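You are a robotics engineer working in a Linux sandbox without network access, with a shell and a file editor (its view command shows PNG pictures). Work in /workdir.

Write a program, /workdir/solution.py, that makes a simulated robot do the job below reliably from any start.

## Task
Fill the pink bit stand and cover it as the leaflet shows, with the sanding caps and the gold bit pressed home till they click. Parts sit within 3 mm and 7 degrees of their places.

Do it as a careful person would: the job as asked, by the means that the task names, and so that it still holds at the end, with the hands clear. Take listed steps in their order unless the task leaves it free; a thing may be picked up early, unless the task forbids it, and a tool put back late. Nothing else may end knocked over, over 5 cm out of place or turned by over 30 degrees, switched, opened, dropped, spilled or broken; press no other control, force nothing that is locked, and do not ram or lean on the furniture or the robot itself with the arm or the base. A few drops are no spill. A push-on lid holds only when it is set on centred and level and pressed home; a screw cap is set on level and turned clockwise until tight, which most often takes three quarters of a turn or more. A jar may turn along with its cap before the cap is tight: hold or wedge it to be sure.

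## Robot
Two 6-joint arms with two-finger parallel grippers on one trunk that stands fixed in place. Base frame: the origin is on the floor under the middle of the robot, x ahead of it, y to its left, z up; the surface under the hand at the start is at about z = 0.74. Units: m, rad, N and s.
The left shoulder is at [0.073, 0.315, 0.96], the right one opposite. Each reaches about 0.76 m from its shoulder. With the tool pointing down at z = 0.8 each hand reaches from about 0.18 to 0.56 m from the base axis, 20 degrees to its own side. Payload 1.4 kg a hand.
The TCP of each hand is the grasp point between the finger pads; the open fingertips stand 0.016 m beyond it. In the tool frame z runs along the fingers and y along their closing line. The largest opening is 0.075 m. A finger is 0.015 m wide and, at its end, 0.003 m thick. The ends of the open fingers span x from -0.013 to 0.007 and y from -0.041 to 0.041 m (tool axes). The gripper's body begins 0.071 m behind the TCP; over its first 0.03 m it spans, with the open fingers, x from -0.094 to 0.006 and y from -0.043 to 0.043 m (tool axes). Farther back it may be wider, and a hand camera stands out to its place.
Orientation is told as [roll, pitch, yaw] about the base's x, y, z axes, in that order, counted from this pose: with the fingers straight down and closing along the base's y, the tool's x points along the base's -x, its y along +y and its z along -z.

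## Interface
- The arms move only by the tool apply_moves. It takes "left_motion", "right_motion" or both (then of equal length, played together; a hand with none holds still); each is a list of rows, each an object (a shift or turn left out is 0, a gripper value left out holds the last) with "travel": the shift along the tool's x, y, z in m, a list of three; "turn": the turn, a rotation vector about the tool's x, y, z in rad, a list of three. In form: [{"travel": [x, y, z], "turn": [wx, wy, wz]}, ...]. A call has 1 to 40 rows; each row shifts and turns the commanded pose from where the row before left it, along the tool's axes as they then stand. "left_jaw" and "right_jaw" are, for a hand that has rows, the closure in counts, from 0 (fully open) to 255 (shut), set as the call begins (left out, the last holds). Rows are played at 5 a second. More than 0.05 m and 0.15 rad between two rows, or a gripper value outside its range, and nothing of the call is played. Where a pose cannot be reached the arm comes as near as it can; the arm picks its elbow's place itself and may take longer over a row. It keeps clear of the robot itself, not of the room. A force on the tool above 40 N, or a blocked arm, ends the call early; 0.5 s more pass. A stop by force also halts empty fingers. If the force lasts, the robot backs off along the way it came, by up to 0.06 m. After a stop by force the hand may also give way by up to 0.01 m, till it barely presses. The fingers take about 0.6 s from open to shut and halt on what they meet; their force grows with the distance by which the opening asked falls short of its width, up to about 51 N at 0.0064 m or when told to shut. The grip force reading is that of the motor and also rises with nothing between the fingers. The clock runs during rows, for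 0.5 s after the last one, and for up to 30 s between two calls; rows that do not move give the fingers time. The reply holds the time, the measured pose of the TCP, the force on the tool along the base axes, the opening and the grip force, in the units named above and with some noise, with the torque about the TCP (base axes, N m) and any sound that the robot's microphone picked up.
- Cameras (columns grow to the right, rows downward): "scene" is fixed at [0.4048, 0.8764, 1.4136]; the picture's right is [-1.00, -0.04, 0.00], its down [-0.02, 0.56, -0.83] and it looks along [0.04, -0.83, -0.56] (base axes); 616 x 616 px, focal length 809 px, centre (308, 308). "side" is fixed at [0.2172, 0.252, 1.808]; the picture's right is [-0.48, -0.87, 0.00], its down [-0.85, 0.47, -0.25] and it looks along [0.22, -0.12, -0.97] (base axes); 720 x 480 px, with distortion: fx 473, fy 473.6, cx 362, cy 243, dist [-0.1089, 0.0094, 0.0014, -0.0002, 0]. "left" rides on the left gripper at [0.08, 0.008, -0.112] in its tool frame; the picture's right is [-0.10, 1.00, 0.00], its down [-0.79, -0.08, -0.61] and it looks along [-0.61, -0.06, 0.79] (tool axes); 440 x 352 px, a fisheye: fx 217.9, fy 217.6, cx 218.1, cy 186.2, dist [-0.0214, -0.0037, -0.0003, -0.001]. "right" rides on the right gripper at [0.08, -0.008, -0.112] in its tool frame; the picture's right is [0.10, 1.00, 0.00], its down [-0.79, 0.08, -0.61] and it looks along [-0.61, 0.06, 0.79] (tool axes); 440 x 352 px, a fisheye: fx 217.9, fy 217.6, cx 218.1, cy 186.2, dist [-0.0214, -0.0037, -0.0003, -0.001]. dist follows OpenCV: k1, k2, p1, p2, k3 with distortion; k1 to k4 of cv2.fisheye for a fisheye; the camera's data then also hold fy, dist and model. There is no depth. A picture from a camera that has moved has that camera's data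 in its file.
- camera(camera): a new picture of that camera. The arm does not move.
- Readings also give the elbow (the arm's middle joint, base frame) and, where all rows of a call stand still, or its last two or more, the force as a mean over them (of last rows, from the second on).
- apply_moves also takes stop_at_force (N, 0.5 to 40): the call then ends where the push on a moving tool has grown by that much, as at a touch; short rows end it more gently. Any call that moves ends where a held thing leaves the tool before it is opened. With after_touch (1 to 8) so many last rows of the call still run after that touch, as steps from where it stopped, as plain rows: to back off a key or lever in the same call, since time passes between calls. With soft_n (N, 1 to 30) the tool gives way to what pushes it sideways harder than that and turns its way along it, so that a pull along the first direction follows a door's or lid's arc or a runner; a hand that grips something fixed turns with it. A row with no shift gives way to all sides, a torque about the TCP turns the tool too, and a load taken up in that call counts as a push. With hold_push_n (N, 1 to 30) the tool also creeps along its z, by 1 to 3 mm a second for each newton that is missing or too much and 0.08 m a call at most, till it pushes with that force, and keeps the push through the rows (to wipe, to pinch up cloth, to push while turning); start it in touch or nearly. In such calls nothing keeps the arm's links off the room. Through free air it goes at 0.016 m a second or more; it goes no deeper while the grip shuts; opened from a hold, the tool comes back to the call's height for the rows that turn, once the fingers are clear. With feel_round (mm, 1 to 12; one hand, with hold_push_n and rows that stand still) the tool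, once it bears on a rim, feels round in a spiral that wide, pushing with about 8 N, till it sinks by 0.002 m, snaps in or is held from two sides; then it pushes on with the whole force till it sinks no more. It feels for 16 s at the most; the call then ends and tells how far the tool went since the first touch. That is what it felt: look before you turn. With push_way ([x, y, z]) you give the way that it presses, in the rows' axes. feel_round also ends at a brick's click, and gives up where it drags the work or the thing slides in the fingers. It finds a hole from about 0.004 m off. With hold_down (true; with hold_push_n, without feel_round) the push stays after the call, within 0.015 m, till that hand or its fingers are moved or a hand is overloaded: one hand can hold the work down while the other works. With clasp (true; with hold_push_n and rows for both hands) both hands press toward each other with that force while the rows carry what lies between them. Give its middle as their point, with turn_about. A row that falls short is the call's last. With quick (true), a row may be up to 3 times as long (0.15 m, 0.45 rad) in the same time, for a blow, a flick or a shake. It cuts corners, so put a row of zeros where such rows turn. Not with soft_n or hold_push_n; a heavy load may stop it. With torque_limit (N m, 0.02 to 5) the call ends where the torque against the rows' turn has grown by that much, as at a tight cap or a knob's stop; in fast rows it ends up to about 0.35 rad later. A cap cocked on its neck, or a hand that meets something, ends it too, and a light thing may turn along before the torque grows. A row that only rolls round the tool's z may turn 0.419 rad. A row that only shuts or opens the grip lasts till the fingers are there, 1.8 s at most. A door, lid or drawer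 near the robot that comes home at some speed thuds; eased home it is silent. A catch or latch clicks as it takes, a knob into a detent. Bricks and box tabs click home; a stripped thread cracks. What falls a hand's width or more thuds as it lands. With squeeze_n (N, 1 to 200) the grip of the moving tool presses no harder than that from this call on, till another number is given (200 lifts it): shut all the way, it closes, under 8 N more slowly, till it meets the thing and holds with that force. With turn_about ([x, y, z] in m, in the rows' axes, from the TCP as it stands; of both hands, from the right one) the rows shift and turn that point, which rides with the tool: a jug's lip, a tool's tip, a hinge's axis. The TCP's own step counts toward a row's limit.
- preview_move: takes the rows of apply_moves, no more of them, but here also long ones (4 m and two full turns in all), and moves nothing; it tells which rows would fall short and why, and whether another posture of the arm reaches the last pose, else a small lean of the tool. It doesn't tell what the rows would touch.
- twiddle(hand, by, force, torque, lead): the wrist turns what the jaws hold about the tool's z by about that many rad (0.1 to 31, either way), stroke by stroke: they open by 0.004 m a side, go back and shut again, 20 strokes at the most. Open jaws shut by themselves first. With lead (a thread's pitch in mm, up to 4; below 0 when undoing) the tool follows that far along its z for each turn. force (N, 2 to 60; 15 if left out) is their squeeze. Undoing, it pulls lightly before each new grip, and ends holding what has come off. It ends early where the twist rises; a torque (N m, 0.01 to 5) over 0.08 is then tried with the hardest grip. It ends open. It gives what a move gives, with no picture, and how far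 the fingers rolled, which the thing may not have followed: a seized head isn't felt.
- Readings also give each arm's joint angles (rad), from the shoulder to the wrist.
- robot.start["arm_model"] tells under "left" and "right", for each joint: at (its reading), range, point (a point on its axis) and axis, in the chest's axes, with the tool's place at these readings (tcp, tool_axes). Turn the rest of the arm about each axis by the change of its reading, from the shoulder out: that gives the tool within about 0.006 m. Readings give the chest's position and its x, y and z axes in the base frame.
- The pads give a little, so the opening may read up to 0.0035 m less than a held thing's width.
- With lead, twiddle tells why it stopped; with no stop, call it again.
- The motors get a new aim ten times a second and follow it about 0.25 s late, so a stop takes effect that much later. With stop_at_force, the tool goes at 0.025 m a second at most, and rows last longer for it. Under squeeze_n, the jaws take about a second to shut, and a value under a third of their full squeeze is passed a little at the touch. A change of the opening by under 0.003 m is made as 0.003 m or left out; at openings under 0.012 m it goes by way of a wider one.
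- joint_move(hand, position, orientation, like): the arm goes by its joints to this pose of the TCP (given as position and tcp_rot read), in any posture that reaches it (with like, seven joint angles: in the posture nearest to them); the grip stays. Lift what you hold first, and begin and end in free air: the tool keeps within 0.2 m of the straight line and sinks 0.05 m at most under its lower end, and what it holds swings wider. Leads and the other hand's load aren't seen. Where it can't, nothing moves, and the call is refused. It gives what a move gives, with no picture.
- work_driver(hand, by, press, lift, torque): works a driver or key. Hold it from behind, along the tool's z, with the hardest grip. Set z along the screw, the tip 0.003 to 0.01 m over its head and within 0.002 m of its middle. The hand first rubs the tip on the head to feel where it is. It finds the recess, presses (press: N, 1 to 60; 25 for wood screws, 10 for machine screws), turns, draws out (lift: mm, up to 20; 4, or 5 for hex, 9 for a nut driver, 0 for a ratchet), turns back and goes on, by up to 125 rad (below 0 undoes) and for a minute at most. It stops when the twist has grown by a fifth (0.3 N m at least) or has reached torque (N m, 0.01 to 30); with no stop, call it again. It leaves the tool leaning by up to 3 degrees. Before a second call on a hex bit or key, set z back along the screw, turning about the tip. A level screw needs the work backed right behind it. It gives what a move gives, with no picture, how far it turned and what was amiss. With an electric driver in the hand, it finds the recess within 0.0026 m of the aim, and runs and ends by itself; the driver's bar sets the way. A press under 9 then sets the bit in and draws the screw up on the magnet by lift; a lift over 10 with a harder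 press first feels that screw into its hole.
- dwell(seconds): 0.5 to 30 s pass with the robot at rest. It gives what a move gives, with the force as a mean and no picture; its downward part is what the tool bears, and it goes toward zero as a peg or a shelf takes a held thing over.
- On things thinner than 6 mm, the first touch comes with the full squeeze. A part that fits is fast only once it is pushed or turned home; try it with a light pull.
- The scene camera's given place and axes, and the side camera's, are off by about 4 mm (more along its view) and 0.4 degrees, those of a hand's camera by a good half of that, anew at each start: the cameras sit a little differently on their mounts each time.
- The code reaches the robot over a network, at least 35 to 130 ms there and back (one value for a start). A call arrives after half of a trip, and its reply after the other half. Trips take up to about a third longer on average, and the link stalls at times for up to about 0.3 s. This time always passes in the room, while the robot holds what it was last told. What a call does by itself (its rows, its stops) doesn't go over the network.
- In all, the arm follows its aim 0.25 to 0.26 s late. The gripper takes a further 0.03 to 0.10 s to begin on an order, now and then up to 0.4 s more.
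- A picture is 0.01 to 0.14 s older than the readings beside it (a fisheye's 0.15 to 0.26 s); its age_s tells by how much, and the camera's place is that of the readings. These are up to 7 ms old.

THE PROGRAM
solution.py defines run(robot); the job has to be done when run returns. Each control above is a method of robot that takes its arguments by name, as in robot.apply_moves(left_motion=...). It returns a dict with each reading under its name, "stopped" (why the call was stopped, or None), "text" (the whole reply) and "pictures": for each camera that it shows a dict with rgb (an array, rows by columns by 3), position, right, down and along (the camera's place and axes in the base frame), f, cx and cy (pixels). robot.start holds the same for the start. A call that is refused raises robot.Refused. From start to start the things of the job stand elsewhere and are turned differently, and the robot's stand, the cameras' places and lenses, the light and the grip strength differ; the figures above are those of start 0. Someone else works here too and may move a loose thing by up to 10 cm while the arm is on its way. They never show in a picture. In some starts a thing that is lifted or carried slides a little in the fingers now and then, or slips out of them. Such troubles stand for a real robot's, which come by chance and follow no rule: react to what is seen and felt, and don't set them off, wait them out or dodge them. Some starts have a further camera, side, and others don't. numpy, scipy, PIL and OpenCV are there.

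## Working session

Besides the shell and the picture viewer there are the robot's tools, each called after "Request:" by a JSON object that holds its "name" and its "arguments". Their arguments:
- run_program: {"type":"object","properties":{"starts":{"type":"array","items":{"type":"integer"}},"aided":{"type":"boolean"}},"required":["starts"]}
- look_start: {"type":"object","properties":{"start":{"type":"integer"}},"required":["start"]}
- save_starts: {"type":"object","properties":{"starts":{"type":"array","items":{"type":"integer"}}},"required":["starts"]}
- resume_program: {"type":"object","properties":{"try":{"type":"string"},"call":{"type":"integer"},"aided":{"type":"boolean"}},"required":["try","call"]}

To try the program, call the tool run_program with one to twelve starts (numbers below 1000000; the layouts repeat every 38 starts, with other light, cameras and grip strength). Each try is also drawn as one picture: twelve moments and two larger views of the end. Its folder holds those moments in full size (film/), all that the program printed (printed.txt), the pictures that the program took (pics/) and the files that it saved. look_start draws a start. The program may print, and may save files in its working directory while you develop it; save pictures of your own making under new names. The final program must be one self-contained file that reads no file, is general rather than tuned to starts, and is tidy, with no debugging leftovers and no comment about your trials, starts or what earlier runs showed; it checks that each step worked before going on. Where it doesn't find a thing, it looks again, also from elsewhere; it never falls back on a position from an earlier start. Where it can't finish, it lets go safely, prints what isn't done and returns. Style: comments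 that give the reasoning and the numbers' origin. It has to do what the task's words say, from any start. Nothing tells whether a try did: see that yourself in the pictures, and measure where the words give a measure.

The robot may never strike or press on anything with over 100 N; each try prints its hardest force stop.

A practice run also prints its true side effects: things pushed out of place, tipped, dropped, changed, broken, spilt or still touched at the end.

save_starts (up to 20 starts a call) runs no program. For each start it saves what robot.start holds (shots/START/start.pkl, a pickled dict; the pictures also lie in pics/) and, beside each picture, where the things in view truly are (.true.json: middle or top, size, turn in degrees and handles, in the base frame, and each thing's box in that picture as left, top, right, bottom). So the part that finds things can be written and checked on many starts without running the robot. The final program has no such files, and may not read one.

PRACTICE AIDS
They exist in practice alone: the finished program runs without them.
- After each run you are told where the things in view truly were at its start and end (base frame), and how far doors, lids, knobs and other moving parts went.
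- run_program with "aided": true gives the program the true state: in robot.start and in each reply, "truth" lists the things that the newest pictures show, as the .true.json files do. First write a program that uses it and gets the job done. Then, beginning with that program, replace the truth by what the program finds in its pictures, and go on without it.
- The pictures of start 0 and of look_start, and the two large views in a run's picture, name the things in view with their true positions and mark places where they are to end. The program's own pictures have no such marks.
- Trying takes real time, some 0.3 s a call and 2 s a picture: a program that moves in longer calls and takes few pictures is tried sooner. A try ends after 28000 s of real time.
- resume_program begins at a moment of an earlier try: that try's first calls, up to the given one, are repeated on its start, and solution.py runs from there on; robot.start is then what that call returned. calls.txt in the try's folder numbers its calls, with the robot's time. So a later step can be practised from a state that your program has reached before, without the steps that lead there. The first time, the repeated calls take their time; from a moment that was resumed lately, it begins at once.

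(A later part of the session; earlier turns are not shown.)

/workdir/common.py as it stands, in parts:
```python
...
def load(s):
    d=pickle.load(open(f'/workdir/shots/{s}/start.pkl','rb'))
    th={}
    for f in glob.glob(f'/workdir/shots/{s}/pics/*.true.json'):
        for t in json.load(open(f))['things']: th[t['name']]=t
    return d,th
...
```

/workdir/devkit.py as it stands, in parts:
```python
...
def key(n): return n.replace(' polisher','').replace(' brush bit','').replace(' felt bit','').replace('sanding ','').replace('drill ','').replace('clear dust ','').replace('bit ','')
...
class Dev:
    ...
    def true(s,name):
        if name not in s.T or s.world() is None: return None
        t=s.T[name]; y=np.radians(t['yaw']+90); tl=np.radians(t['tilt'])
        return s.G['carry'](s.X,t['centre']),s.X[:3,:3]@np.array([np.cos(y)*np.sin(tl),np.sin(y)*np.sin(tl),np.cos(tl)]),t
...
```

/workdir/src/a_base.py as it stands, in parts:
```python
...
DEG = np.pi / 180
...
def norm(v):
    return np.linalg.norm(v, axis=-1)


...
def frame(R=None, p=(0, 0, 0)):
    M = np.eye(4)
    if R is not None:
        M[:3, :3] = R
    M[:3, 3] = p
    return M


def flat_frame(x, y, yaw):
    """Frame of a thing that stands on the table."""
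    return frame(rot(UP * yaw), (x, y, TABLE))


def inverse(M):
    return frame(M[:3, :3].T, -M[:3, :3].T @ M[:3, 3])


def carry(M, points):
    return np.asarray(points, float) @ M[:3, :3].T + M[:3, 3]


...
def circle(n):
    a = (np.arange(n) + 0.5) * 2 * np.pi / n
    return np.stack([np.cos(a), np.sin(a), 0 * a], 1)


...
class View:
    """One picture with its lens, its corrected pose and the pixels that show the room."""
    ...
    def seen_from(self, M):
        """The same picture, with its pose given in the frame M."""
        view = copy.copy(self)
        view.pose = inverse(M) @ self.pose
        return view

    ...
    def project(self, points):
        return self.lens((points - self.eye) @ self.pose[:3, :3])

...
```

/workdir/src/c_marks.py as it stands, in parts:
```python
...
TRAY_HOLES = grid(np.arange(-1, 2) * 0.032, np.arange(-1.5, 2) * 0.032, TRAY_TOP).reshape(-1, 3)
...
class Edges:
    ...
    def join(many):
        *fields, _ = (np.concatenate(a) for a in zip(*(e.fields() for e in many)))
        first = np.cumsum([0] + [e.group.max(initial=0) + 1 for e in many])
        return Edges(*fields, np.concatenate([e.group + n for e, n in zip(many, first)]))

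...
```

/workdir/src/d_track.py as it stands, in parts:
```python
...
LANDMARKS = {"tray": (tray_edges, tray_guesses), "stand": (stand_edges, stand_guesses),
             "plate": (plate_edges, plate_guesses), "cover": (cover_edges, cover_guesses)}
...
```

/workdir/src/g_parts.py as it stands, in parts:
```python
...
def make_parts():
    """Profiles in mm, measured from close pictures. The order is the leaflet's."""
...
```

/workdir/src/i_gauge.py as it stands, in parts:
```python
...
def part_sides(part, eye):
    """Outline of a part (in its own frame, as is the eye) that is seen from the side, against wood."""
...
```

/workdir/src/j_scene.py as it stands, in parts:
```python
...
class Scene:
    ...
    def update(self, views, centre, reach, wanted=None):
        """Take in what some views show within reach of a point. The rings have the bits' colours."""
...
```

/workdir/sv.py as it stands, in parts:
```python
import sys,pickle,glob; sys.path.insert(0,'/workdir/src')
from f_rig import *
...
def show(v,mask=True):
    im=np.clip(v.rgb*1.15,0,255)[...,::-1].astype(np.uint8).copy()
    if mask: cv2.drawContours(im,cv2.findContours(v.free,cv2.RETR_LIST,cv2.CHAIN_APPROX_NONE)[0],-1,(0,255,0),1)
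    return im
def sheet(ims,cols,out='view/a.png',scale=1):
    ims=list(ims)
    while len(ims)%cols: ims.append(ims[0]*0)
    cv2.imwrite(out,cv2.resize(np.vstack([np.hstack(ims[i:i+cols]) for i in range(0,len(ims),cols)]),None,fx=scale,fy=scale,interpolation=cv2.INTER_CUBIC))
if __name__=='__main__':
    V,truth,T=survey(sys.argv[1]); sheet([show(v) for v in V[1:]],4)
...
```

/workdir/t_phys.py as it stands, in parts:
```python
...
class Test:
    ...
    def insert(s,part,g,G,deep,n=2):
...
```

```bash
cd /workdir; grep -v "^  \[v" runs/019_start1/log.txt | cut -c1-190 | tail -n +14; echo; grep -v "^  fit" runs/019_start0/log.txt | cut -c1-190 | sed -n 16,75p
```

```text
  fit large mandrel m0.59 [471, 99, 752] [0.63, 0.77, -0.03] err [ 2.   0.7 -1.8] tilt 93
  fit gold m0.56 [533, 36, 778] [0.0, 0.0, 1.0] 
===== blue 1 t 99.9
  fit blue m0.81 [568, 132, 781] [0.0, 0.0, 1.0] err [ 2.2 -0.3 -0.1] tilt 0
options [(np.float64(0.02), 'blue', True)]
take blue left risk 0.02 slant 30 w 12.0 open 32 z [0.5, 0.07, -0.87] foot [16.   0.  36.4] h [27.8]
recheck 0.65 1.0 [-0.8 -0.   0. ] ['tray']
miss [-0.   0.1 -0. ] push 0.0
width 10.9 planned 12.0
  gauge blue 0.9 foot shift [0.1 0.  0.3] swing 0
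goal risk 0.01 slant 30
poke [-0.5  0. ] [-2.1  0.3] [0.1 0.6] depth 4.8 lag 6.2 push 5.2 
poke [-0.5 -0.2] [-1.1 -0.2] [0.1 0.2] depth 9.5 lag 1.5 push 0.2 
seat blue 0.76 0.63 2.53 [-0.1 -0.6 -1.5] 1
===== orange 1 t 179.4
  fit orange m0.70 [554, -59, 746] [-0.89, -0.46, 0.0] err [ 2.1 -1.1 -0. ] tilt 90
options [(np.float64(0.13), 'orange', True)]
take orange left risk 0.13 slant 59 w 12.0 open 24 z [0.52, 0.11, -0.85] foot [20.9  0.  26.2] h [0.2]
recheck 0.63 1.0 [-0.8 -0.   0. ] ['tray', 'stand']
miss [-0.8  0.4 -0.4] push 1.0
width 10.9 planned 12.0
  gauge orange 0.91 foot shift [-0.1  0.   1.1] swing 0
goal risk 0.0 slant 60
poke [-0.3  0.1] [-0.9  0.2] [-0.1  0.5] depth 10.4 lag 0.6 push 1.2 
seat orange 0.75 0.63 2.56 [ 0.6  0.4 -1.7] 2
===== green 1 t 255.9
  fit green m0.79 [443, 177, 746] [-0.84, -0.55, -0.0] err [1.3 0.3 0. ] tilt 90
options [(np.float64(0.09), 'green', True)]
take green left risk 0.09 slant 54 w 12.0 open 26 z [0.5, 0.32, -0.81] foot [23.1  0.  29.6] h [1.5]
recheck 0.61 1.0 [ 0.4 -0.   0. ] ['tray']
miss [ 0.1  0.2 -0.2] push 2.3
width 10.6 planned 12.0
  gauge green 0.82 foot shift [0.3 0.  2.1] swing 0
goal risk 0.0 slant 54
poke [-0.3  0.2] [-0.2  0.4] [0.1 0.2] depth 10.5 lag 0.5 push 1.3 
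seat green 0.78 0.65 2.55 [-0.8 -0.3 -1.6] 3

  [v16 look l ts call 36]
===== orange 1 t 89.1
  [v17 look l t call 38]
  [v18 look l ts call 40]
  [v19 look l ts call 42]
options [(np.float64(0.0), 'orange', True)]
take orange left risk 0.00 slant 5 w 12.0 open 29 z [0.08, -0.03, -1.0] foot [-0.4  0.  39.9] h [28.6]
  [v20 look l ts call 44]
recheck 0.57 1.0 [-0.  -0.4  0. ] ['tray', 'stand']
miss [-0.1  0.4 -0.2] push 0.7
  [v21 down l  call 48]
width 11.6 planned 12.0
   << 52 ['stopped in row 9 (left hand): the held thing left the tool; the commanded pose is now the measured one'] stopped in row 9 (left hand): the held thing left the tool; the commanded 
!!!!! SETBACK the left arm stopped: stopped in row 9 (left hand): the held thing left the tool; the commanded pose is now the measured one
===== blue 1 t 134.3
  [v22 look l  call 54]
  [v23 look l  call 56]
  [v24 look l  call 58]
lost purple
options [(np.float64(0.01), 'blue', True)]
take blue left risk 0.01 slant 7 w 12.0 open 29 z [0.12, -0.02, -0.99] foot [ 0.6  0.  37. ] h [28.5]
  [v25 look l  call 60]
recheck 0.62 1.0 [-0.4 -0.8  0. ] []
miss [ 0.1 -0.3 -0.6] push 3.3
  [v26 down l  call 64]
   << 65 ['stopped in row 1 (left hand): the force on the tool passed its limit at 40 N (the readings are from after the stop); the commanded pose is now the measured one'] stopped in row 1 
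!!!!! SETBACK the left arm stopped: stopped in row 1 (left hand): the force on the tool passed its limit at 40 N (the readings are from after the stop); the commanded pose is now the measure
===== orange 2 t 160.8
  [v27 look l  call 68]
  [v28 look l  call 70]
  [v29 look l  call 72]
lost blue
lost red
lost gold
options [(np.float64(0.01), 'orange', True)]
take orange left risk 0.01 slant 2 w 12.0 open 31 z [0.01, 0.03, -1.0] foot [-2.3  0.  39.6] h [28.7]
  [v30 look l  call 74]
recheck 0.49 1.0 [1.6 0.8 0. ] []
miss [0.1 0.1 0.5] push 0.1
  [v31 down l  call 81]
width 10.6 planned 12.0
   << 85 ['heard: thud'] None
   << 86 ['heard: thud, thud, thud'] None
  [v32 gauge r  call 87]
  gauge orange 0.37 foot shift [10.2  0.   7.9] swing 15
  [v33 gauge r  call 89]
  gauge orange 0.25 foot shift [12.4  0.   6.5] swing 21
   << 90 ['heard: thud, thud', 'stopped in row 4 (left hand): the held thing left the tool; the commanded pose is now the measured one'] stopped in row 4 (left hand): the held thing left the
!!!!! SETBACK the right arm stopped: stopped in row 4 (left hand): the held thing left the tool; the commanded pose is now the measured one
===== green 1 t 208.4
  [v34 look l  call 93]
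  [v35 look l s call 95]
  [v36 look l ts call 97]
lost purple
lost small mandrel
options [(np.float64(0.09), 'green', True)]
take green left risk 0.09 slant 60 w 12.0 open 35 z [-0.07, -0.49, -0.87] foot [21.2  0.  25.3] h [1.2]
  [v37 look l s call 99]
recheck 0.53 1.0 [ 2.8 -2.   0. ] ['stand']
miss [-0.5 -0.1 -0.9] push 0.5
```

View /workdir/runs/019_start0/film.png

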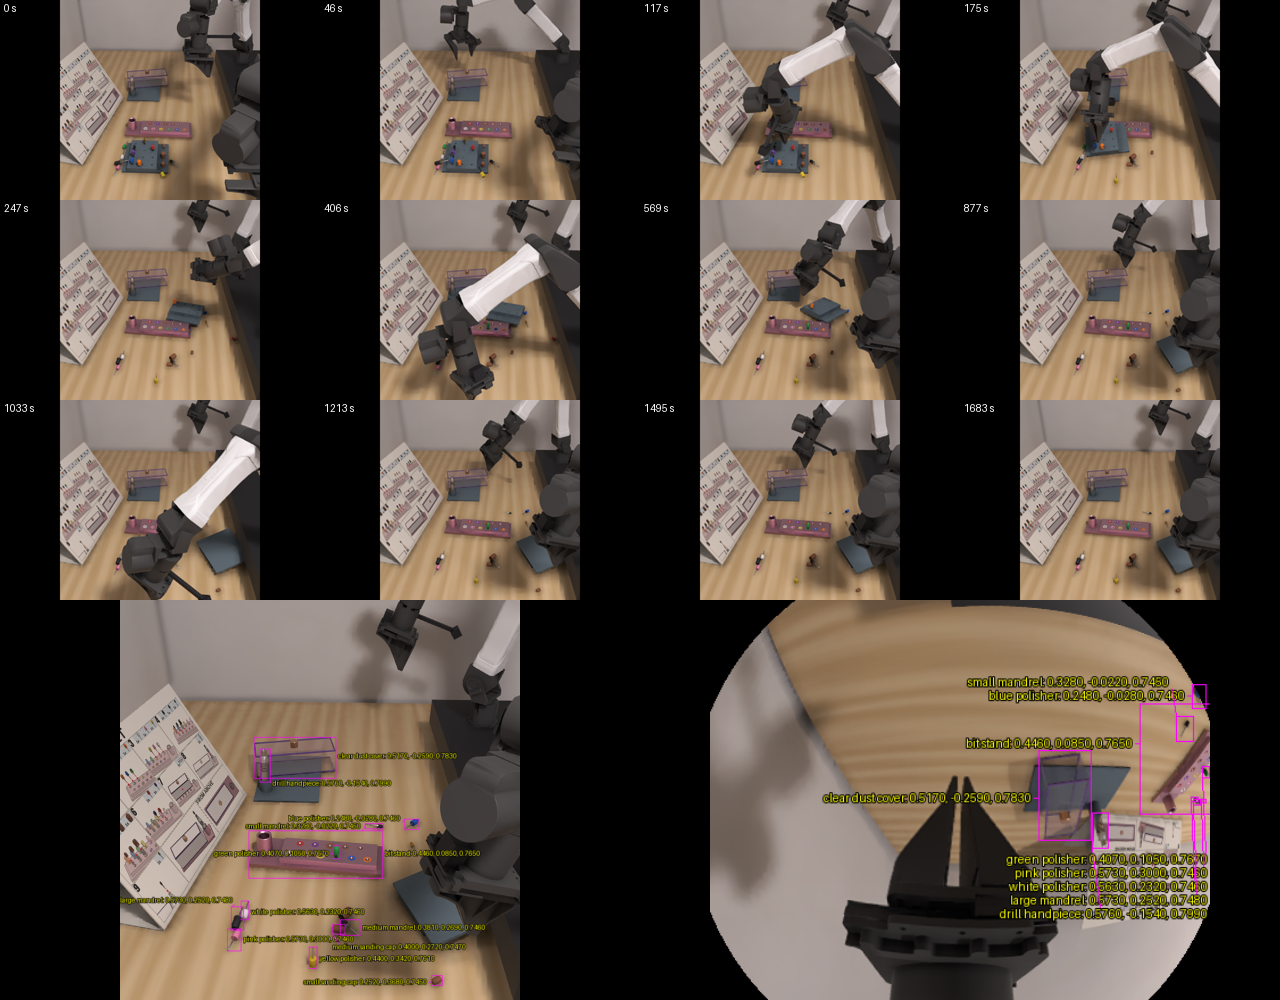

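```bash
cd /workdir; cat > stuck1.py <<'E'
import json,glob,sys; sys.path.insert(0,'src')
from f_rig import *
from devkit import key
L={'orange':42,'blue':47,'green':42,'yellow':42,'pink':47,'white':42,'small mandrel':39,'medium mandrel':43,'large mandrel':48,'purple':43,'red':41}
for s in range(38):
    T={}
    for f in glob.glob(f'shots/{s}/pics/*.true.json'):
        for t in json.load(open(f))['things']: T[key(t['name'])]=t
    sm=T['small mandrel']; R=flat_frame(*sm['centre'][:2],(sm['yaw']+90)*DEG)@frame(None,(-0.032,0.016,0)); row=[]
    for n,l in L.items():
        t=T.get(n)
        if t is None: continue
        p=carry(inverse(R),t['centre']); d=(p-TRAY_HOLES)[:,:2]; i=norm(d).argmin()
        if p[2]>0.017 and (norm(d[i])>0.0015 or t['tilt']>5): row.append(f"{n} at {(p*1000).round().astype(int).tolist()} off {(d[i]*1000).round().astype(int).tolist()} tilt {t['tilt']}")
        elif abs(p[0])<0.049 and abs(p[1])<0.0666 and p[2]<0.02: row.append(f"INSIDE {n} {(p*1000).round().astype(int).tolist()} tilt {t['tilt']}")
    print(s,R[:2,3].round(3),sm['yaw'],sm['tilt'],'; '.join(row))
E
python stuck1.py; grep -v "^  fit" runs/019_start2/log.txt | cut -c1-170 | sed -n 17,75p
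```

```text
0 [0.5 0.2] -90.0 0 orange at [7, 56, 27] off [7, 8] tilt 4
1 [0.5 0.1] -90.0 0 
2 [0.5 0.2] -90.0 0 green at [4, -12, 28] off [4, 4] tilt 0
3 [0.5 0.2] -90.0 0 orange at [-22, 60, 26] off [10, 12] tilt 3
4 [0.5 0.1] -90.0 0 medium mandrel at [48, 63, 27] off [16, 15] tilt 7
5 [0.5 0.2] -90.0 0 purple at [9, 7, 27] off [9, -9] tilt 0
6 [0.5 0.2] -90.0 0 green at [-3, -18, 27] off [-3, -2] tilt 0; yellow at [-5, 32, 28] off [-5, 16] tilt 0
7 [0.5 0.2] -90.0 0 
8 [0.5 0.2] -90.0 0 purple at [-51, 11, 28] off [-19, -5] tilt 90
9 [0.5 0.2] -90.0 0 
10 [0.5 0.2] -90.0 0 pink at [32, -65, 28] off [0, -17] tilt 90; purple at [4, 44, 27] off [4, -4] tilt 0
11 [0.5 0.1] -90.0 0 
12 [0.5 0.3] -90.0 0 green at [-41, -58, 26] off [-9, -10] tilt 2
13 [0.5 0.2] -90.0 0 purple at [3, 32, 28] off [3, 16] tilt 0
14 [0.5 0.2] -90.0 0 white at [-2, 19, 27] off [-2, 3] tilt 0; large mandrel at [31, -68, 24] off [-1, -20] tilt 0
15 [0.5 0.1] -90.0 0 
16 [0.5 0.2] -90.0 0 
17 [0.5 0.2] -90.0 0 
18 [0.5 0.1] -90.0 0 
19 [0.5 0.2] -90.0 0 
20 [0.5 0.2] -90.0 0 medium mandrel at [-36, 0, 28] off [-4, 16] tilt 0
21 [0.5 0.2] -88.0 0 green at [-38, 21, 28] off [-6, 5] tilt 0
22 [0.5 0.1] -90.0 0 
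23 [0.5 0.2] -90.0 0 large mandrel at [37, 73, 26] off [5, 25] tilt 179
24 [0.5 0.3] -90.0 0 
25 [0.5 0.1] -93.0 0 green at [33, -69, 20] off [1, -21] tilt 23
26 [0.5 0.2] -90.0 0 large mandrel at [-24, 56, 29] off [8, 8] tilt 1
27 [0.5 0.2] -90.0 0 
28 [0.5 0.2] -90.0 0 blue at [-16, 49, 30] off [16, 1] tilt 0; yellow at [-48, 8, 27] off [-16, -8] tilt 8; pink at [-26, -32, 30] off [6, 16] tilt 0
29 [0.5 0.1] -90.0 0 blue at [34, -64, 28] off [2, -16] tilt 90
30 [0.5 0.2] -90.0 0 
31 [0.5 0.1] -90.0 0 white at [-37, 11, 28] off [-5, -5] tilt 0
32 [0.5 0.1] -90.0 0 
33 [0.5 0.2] -89.0 0 white at [-36, 12, 27] off [-4, -4] tilt 0
34 [0.5 0.2] -90.0 0 green at [-4, -12, 28] off [-4, 4] tilt 0
35 [0.5 0.3] -90.0 0 blue at [23, 58, 29] off [-9, 10] tilt 1
36 [0.5 0.1] -90.0 0 
37 [0.5 0.2] -90.0 0 
===== cover 1 t 87.7
  [v17 look r c call 39]
  [v18 look r c call 41]
  [v19 look r tspc call 43]
  [v20 look r pc call 45]
  cover found [444.9, -349.6, 746.1] err [ 0.7 -1.9  1.6] yaw 0.4 tilt 3.3/3
cover plan right 0.05 [0.26, 0.27, -0.93] y in cover [0.17, 0.98, 0.0]
  [v21 look r tspc call 47]
  cover hover [445.0, -349.7, 746.0] err [ 0.9 -2.   1.4] yaw 0.4 tilt 3.3/3
width 19.0
  [v22 look r s call 57]
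  cover watch [['stand']] [443.8, -349.2, 865.9] err [-2.  -2.6  2.4] yaw 0.1 tilt 2.9/3
  [v23 look r s call 59]
  cover watch [['stand']] [478.1, -15.5, 819.7] err [-3.6 -1.2 -0.8] yaw 0.3 tilt 0.2/0
  [v24 look r s call 65]
  cover watch [['stand']] [478.9, -13.0, 806.3] err [-4.7  0.4 -0.2] yaw -0.1 tilt 0.1/0
  [v25 look r s call 66]
  cover watch [['stand']] [478.9, -13.0, 806.3] err [-4.7  0.4 -0.2] yaw -0.1 tilt 0.1/0
  [v26 look r s call 72]
  [v27 look l s call 74]
  cover watch [['stand'], ['stand']] [480.9, -12.0, 765.6] err [-2.7 -1.8 -0.9] yaw -0.1 tilt 0.1/0
  [v28 look r  call 84]
  [v29 look l  call 86]
  cover watch [[], []] [480.0, -12.8, 751.1] err [-2.7 -0.4 -1.4] yaw -0.1 tilt 0.1/2
cover depth 8.86 4.14 [0.6 3.3]
  [v30 look r s call 91]
  [v31 look r s call 93]
  [v32 look r s call 95]
  cover end [['stand'], ['stand'], ['stand']][0.6 3.3] [480.0, -12.8, 751.1] err [-1.7 -0.4  1.6] yaw -0.1 tilt 0.1/0
!!!!! SETBACK the cover does not sit
===== cover 2 t 185.7
  [v33 look r tsc call 97]
  [v34 look r ts call 99]
  [v35 look r tsp call 101]
  [v36 look r ts call 103]
  cover found [483.1, -16.0, 750.7] err [-0.3 -1.4  1.1] yaw 0.0 tilt 4.3/0
cover plan right 0.03 [0.4, 0.18, -0.9] y in cover [0.17, 0.98, 0.0]
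  [v37 look r tsp call 105]
!!!!! SETBACK the cover is no longer where it was
===== cover 3 t 202.8
  [v38 look r ts call 107]
  [v39 look r ts call 109]
  [v40 look r tsc call 111]
  [v41 look r ts call 113]
  [v42 look r tsp call 115]
  [v43 look r t call 117]
  cover found [483.2, -15.8, 751.2] err [-0.2 -1.4  1.6] yaw -0.0 tilt 4.1/0
cover plan right 0.03 [0.4, 0.18, -0.9] y in cover [0.17, 0.98, 0.0]
  [v44 look r tsp call 119]
!!!!! SETBACK the cover is no longer where it was
===== cover 4 t 230.3
  [v45 look r tsc call 121]
  [v46 look r ts call 123]
  [v47 look r tsp call 125]
  [v48 look r t call 127]
  cover found [483.3, -15.8, 751.4] err [-0.1 -1.4  1.8] yaw -0.0 tilt 4.1/0
cover plan right 0.03 [0.4, 0.18, -0.9] y in cover [0.17, 0.98, 0.0]
  [v49 look r tsp call 129]
!!!!! SETBACK the cover is no longer where it was
```

```bash
cd /workdir; cat > lv.py <<'E'
"""load dev views: python lv.py RUN cols ids... [cover]"""
import sys,pickle,glob; sys.path.insert(0,'/workdir/src')
from k_job import *
from sv import show,sheet,crop
np.set_printoptions(precision=1,suppress=True,linewidth=170)
def load(run,k):
    d=pickle.load(open(f'/workdir/runs/{run}/views/{k:03d}.pkl','rb')); v=View.__new__(View); v.__dict__.update(d)
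    v.raw=cv2.imdecode(d['raw'],-1); v.free=cv2.imdecode(d['free'],-1); v.rgb=v.raw.astype(np.float32)*v.gain.astype(np.float32); return v
def dots(im,uv,c=(0,255,0),s=1):
    for p in uv: cv2.circle(im,tuple(int(round(x*s+(s-1)/2)) for x in p),0,c,-1)
if __name__=='__main__':
    ims=[]; ov=[a for a in sys.argv[3:] if a in LANDMARKS]
    for k in [int(a) for a in sys.argv[3:] if a.isdigit()]:
        v=load(sys.argv[1],k); im=show(v,False)
        for n in ov:
            if n in v.bodies and v.tag!='gauge': L=v.seen_from(v.bodies[n]); dots(im,L.project(LANDMARKS[n][0](L.eye).point))
        cv2.putText(im,f'{k} {v.tag} '+''.join(m[0] for m in v.marks),(5,340),0,0.6,(0,255,255),2); ims.append(im)
    sheet(ims,int(sys.argv[2]))
E
python lv.py 019_start2 3 21 22 24 26 27 28 29 30 31 cover
```

```text
(no output)
```

View /workdir/view/a.png

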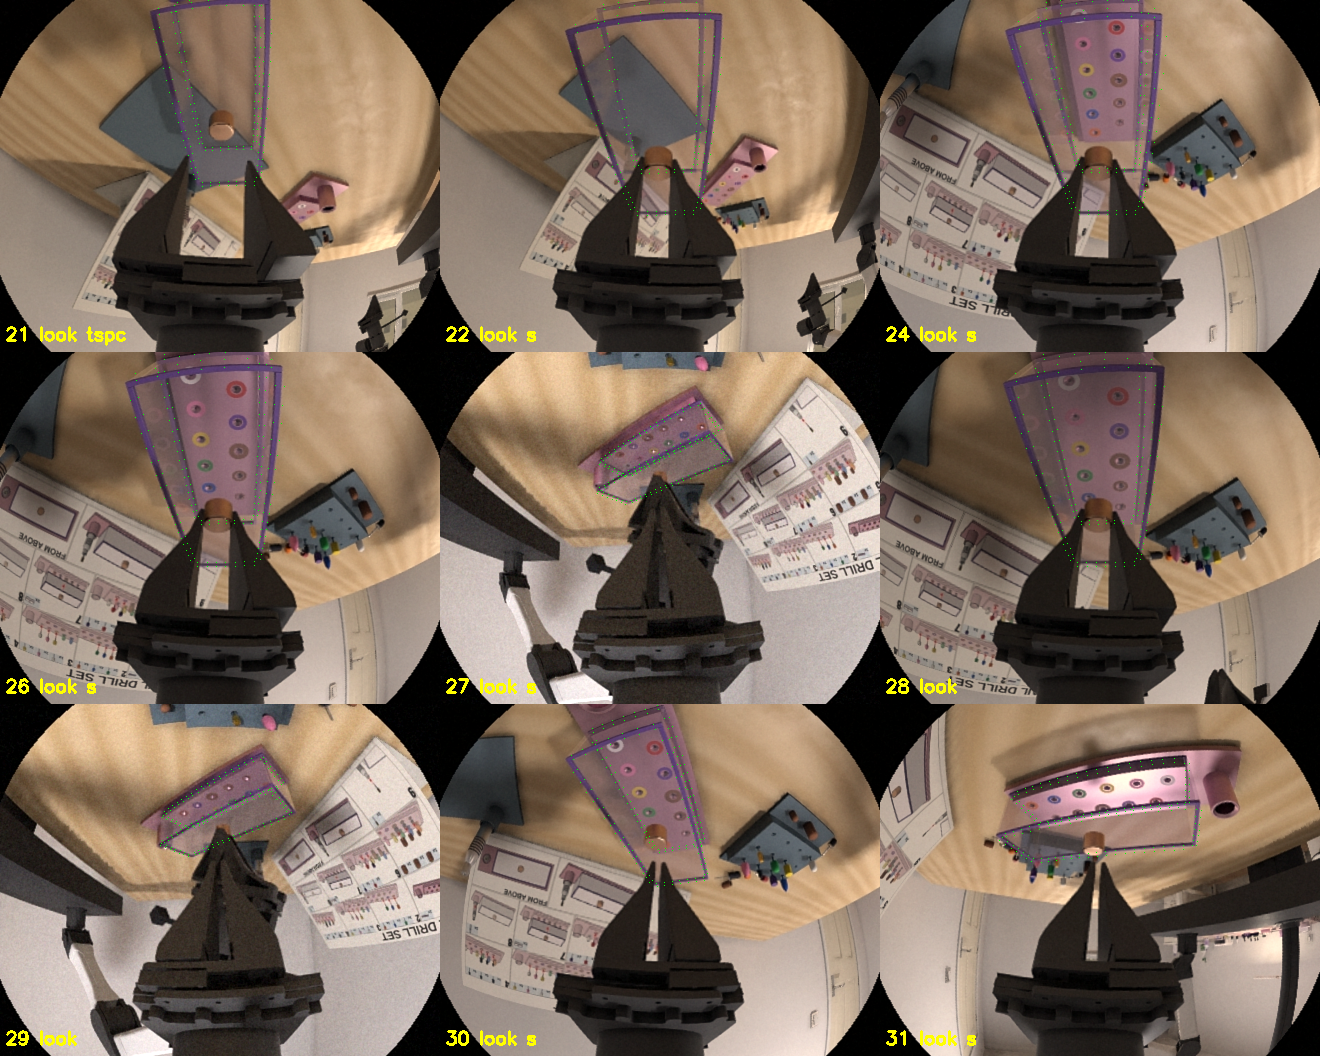

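```bash
cd /workdir; for s in 2 3; do grep -A32 "===== handpiece 1" runs/019_start$s/log.txt | cut -c1-150; done; grep "cover depth\|cover end" runs/019_start3/log.txt
```

```text
===== handpiece 1 t 610.6
  [v120 look r p call 287]
  [v121 look r p call 289]
  [v122 look r p call 291]
collet 0.69 [ 0.1 -0.1 -0.6]
options [(np.float64(0.01), 'handpiece', True)]
take handpiece right risk 0.01 slant 22 w 19.4 open 41 z [0.36, 0.06, -0.93] foot [13.7  0.  59.7] h [47.9]
  [v123 look r ts call 293]
miss [ 0.1 -0.6  0.4] push -0.4
  [v124 down r  call 301]
width 18.5 planned 19.4
  [v125 gauge l  call 307]
  gauge handpiece 0.46 foot shift [-9.4 -0.   0.7] swing 2
  [v126 gauge l  call 309]
  gauge handpiece 0.22 foot shift [18.   0.  -9.1] swing 18
  [v127 gauge l  call 311]
  gauge handpiece 0.35 foot shift [-14.1   0.    7.3] swing -8
!!!!! SETBACK how the handpiece is held is not to be seen
lay handpiece right risk 0.09 slant 22 w 19.4 open 25 z [-0.29, -0.63, -0.72] foot [13.7  0.  59.7] h [11.4]
  [v128 look r  call 314]
===== handpiece 2 t 673.1
  [v129 look r p call 322]
  [v130 look r  call 324]
  [v131 look r  call 326]
collet 0.13 [ 3.8 -0.6 -1.1]
  [v132 look r  call 328]
  [v133 look r p call 330]
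  [v134 look r p call 332]
collet 0.13 [6.1 5.4 2.5]
!!!!! SETBACK the handpiece's top is not to be seen
===== handpiece 3 t 698.5
  [v135 look r  call 334]
  [v136 look r p call 336]
===== handpiece 1 t 1107.3
  [v213 look r tp call 532]
  [v214 look r ts call 534]
  [v215 look r p call 536]
collet 0.39 [-1.3  0.6 -0.2]
options [(np.float64(0.01), 'handpiece', True)]
take handpiece right risk 0.01 slant 30 w 19.4 open 39 z [0.5, -0.0, -0.87] foot [29.1  0.  56.8] h [51.5]
  [v216 look r s call 538]
miss [-0.1  0.4 -0.1] push -0.2
  [v217 down r  call 546]
width 18.4 planned 19.4
  [v218 gauge l  call 552]
  gauge handpiece 0.18 foot shift [-29.2  -0.  -91.9] swing 149
  [v219 gauge l  call 554]
  gauge handpiece 0.4 foot shift [14.7 -0.  -1.6] swing 3
  [v220 gauge l  call 556]
  gauge handpiece 0.29 foot shift [ 3.1 -0.   8.4] swing -4
!!!!! SETBACK how the handpiece is held is not to be seen
lay handpiece right risk 0.10 slant 30 w 19.4 open 25 z [0.1, 0.57, -0.82] foot [29.1  0.  56.8] h [24.6]
  [v221 look r  call 559]
===== handpiece 2 t 1168.2
  [v222 look r p call 567]
  [v223 look r  call 569]
  [v224 look r p call 571]
collet 0.13 [-2.5 -3.   3.2]
  [v225 look r p call 573]
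  [v226 look r p call 575]
  [v227 look r tp call 577]
collet 0.09 [ 0.6 -6.8 -0.3]
!!!!! SETBACK the handpiece's top is not to be seen
===== handpiece 3 t 1189.5
  [v228 look r p call 579]
  [v229 look r p call 581]
cover depth -0.99 3.99 [ 0.3 13. ]
cover depth -1.07 4.07 [ 0.6 12.9]
cover depth -1.15 4.15 [ 0.6 12.9]
cover depth -1.12 4.12 [ 0.9 13.4]
cover depth -0.81 3.81 [ 0.9 12.9]
cover depth -0.67 3.67 [ 0.8 12.5]
  cover end [['stand'], ['stand'], ['stand']][ 0.7 12.5] [429.4, -79.1, 760.7] err [-1.7  0.7 11.2] yaw -0.2 tilt 0.1/0
```

```bash
cd /workdir; cat > hp3.py <<'E'
from lv import *
ims=[]
for run,ks in (('019_start2',(120,124,125,128)),('019_start3',(213,217,218,221))):
    for k in ks:
        v=load(run,k); im=show(v,False)
        if v.tag=='gauge':
            p=make_parts()['handpiece']; L=v.seen_from(v.expected); dots(im,L.project(part_sides(p,L.eye).point))
        ims.append(im)
for k in (22,26,27,28): ims.append(show(load('019_start3',k),False))
sheet(ims,4,scale=0.9)
E
python hp3.py; grep -v "^  fit" runs/019_start3/log.txt | cut -c1-170 | sed -n 17,45p
```

```text
===== cover 1 t 83.9
  [v17 look r s call 39]
  [v18 look r c call 41]
  [v19 look r pc call 43]
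  [v20 look r tspc call 45]
  cover found [435.8, -262.9, 746.0] err [-1.6 -0.5  0.4] yaw 0.0 tilt 3.6/3
cover plan right 0.03 [0.2, 0.1, -0.97] y in cover [-0.17, 0.98, 0.0]
  [v21 look r tspc call 47]
  cover hover [436.0, -262.5, 746.1] err [-1.4  0.   0.6] yaw 0.0 tilt 3.7/3
width 18.7
  [v22 look r s call 57]
  cover watch [['stand']] [434.3, -262.2, 863.1] err [0.1 1.2 0.5] yaw -0.1 tilt 3.4/3
  [v23 look r s call 59]
  cover watch [['stand']] [430.6, -77.8, 820.9] err [ 0.5 -0.3 -0.6] yaw -0.7 tilt 0.5/1
  [v24 look r s call 65]
  cover watch [['stand']] [429.3, -79.7, 806.6] err [0.4 0.1 0.1] yaw -1.0 tilt 0.3/1
  [v25 look r s call 66]
  cover watch [['stand']] [429.3, -79.7, 806.6] err [0.4 0.1 0.1] yaw -1.0 tilt 0.3/1
  [v26 look r s call 73]
  [v27 look l s call 75]
  cover watch [['stand'], ['stand']] [429.8, -79.2, 765.5] err [ 0.6 -0.3 -0. ] yaw -1.1 tilt 0.3/0
  [v28 look r s call 82]
  [v29 look l s call 84]
  cover watch [['stand'], ['stand']] [429.8, -79.1, 761.0] err [ 0.5 -1.2 -0.5] yaw -1.1 tilt 0.3/1
cover depth -0.99 3.99 [ 0.3 13. ]
  [v30 look r s call 86]
  cover watch [['stand']] [430.1, -79.3, 766.0] err [ 0.9 -1.4  0.5] yaw -1.1 tilt 0.3/1
  [v31 look r s call 93]
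  [v32 look l s call 95]
```

View /workdir/view/a.png

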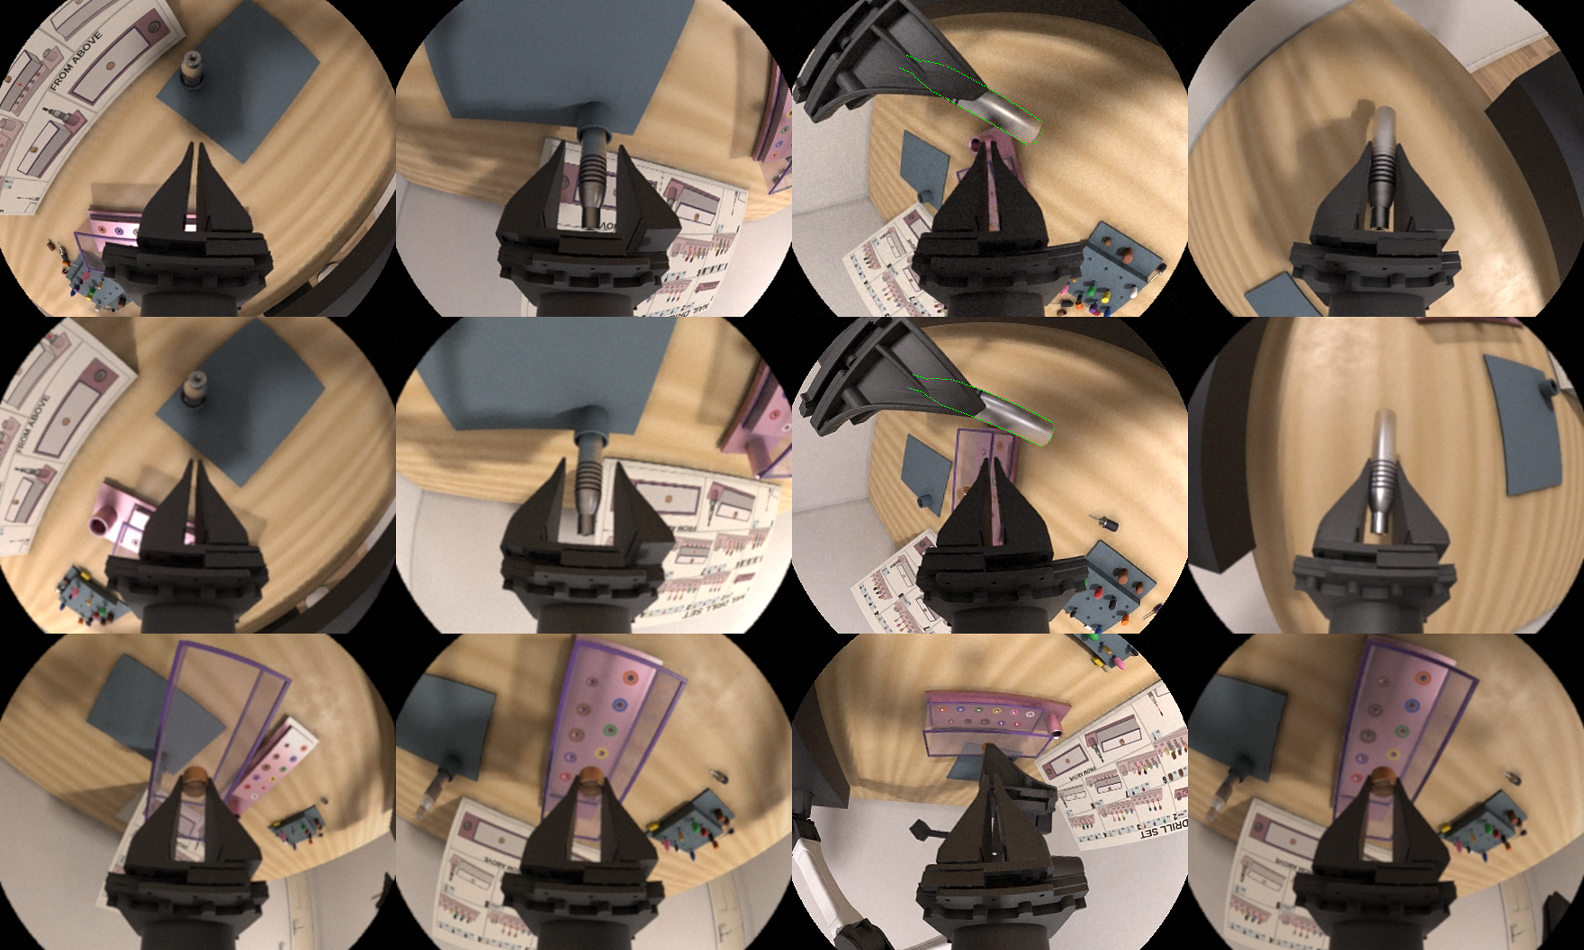

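```bash
cd /workdir/src; wc -l *.py; ls ..; ls ../runs | tail -20
```

```text
   254 a_base.py
   159 b_arm.py
   291 c_marks.py
   163 d_track.py
   100 e_room.py
   211 f_rig.py
   324 g_parts.py
   183 h_plan.py
    88 i_gauge.py
   249 j_scene.py
   460 k_job.py
  2482 total
__pycache__
big1.py
big2.py
big3.py
big4.py
build.py
cache_fit1.pkl
cache_fit10.pkl
cache_fit14.pkl
cache_fit18.pkl
cache_fit2.pkl
cache_fit23.pkl
cache_fit25.pkl
cache_fit3.pkl
cache_fit31.pkl
cache_fit37.pkl
cache_fit4.pkl
cache_fit5.pkl
cache_fit6.pkl
cache_fit8.pkl
cache_pk1.pkl
cache_pk2.pkl
cache_pk3.pkl
cache_pk4.pkl
cal1.py
cal10.py
cal2.py
cal3.py
cal4.py
cal5.py
cal6.py
cal7.py
cal8.py
cal9.py
cal_0.pkl
cal_38.pkl
cal_76.pkl
cal_all.pkl
cal_arm.pkl
cal_e.pkl
cal_f.pkl
col1.py
colors0.py
common.py
crop.py
d3.sh
det1.py
det2.py
det3.py
dev.py
dev2.py
devkit.py
devrig.py
dv.py
dv2.py
dv3.py
feas.py
fing.py
fing2.py
fing3.py
fing4.py
ga1.py
ga2.py
geo1.py
geo2.py
h_plan_grid.bak
hard1.py
ho1.py
hp1.py
hp2.py
hp3.py
kin.py
lv.py
mont.py
mos.py
mos2.py
o1.txt
o2.txt
ov1.py
own_left.pkl
own_right.pkl
pics
plan1.py
plan2.py
prof.py
reach1.py
reach2.py
rep1.py
runs
shots
solution.py
src
start0
stat1.py
stat2.py
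stuck1.py
sv.py
t_phys.py
view
views_left.pkl
016_start2
016_start3
016_start4
017_start117
017_start155
017_start193
017_start3
017_start41
017_start79
018_start117
018_start2
018_start3
018_start4
018_start41
018_start5
018_start79
019_start0
019_start1
019_start2
019_start3
```

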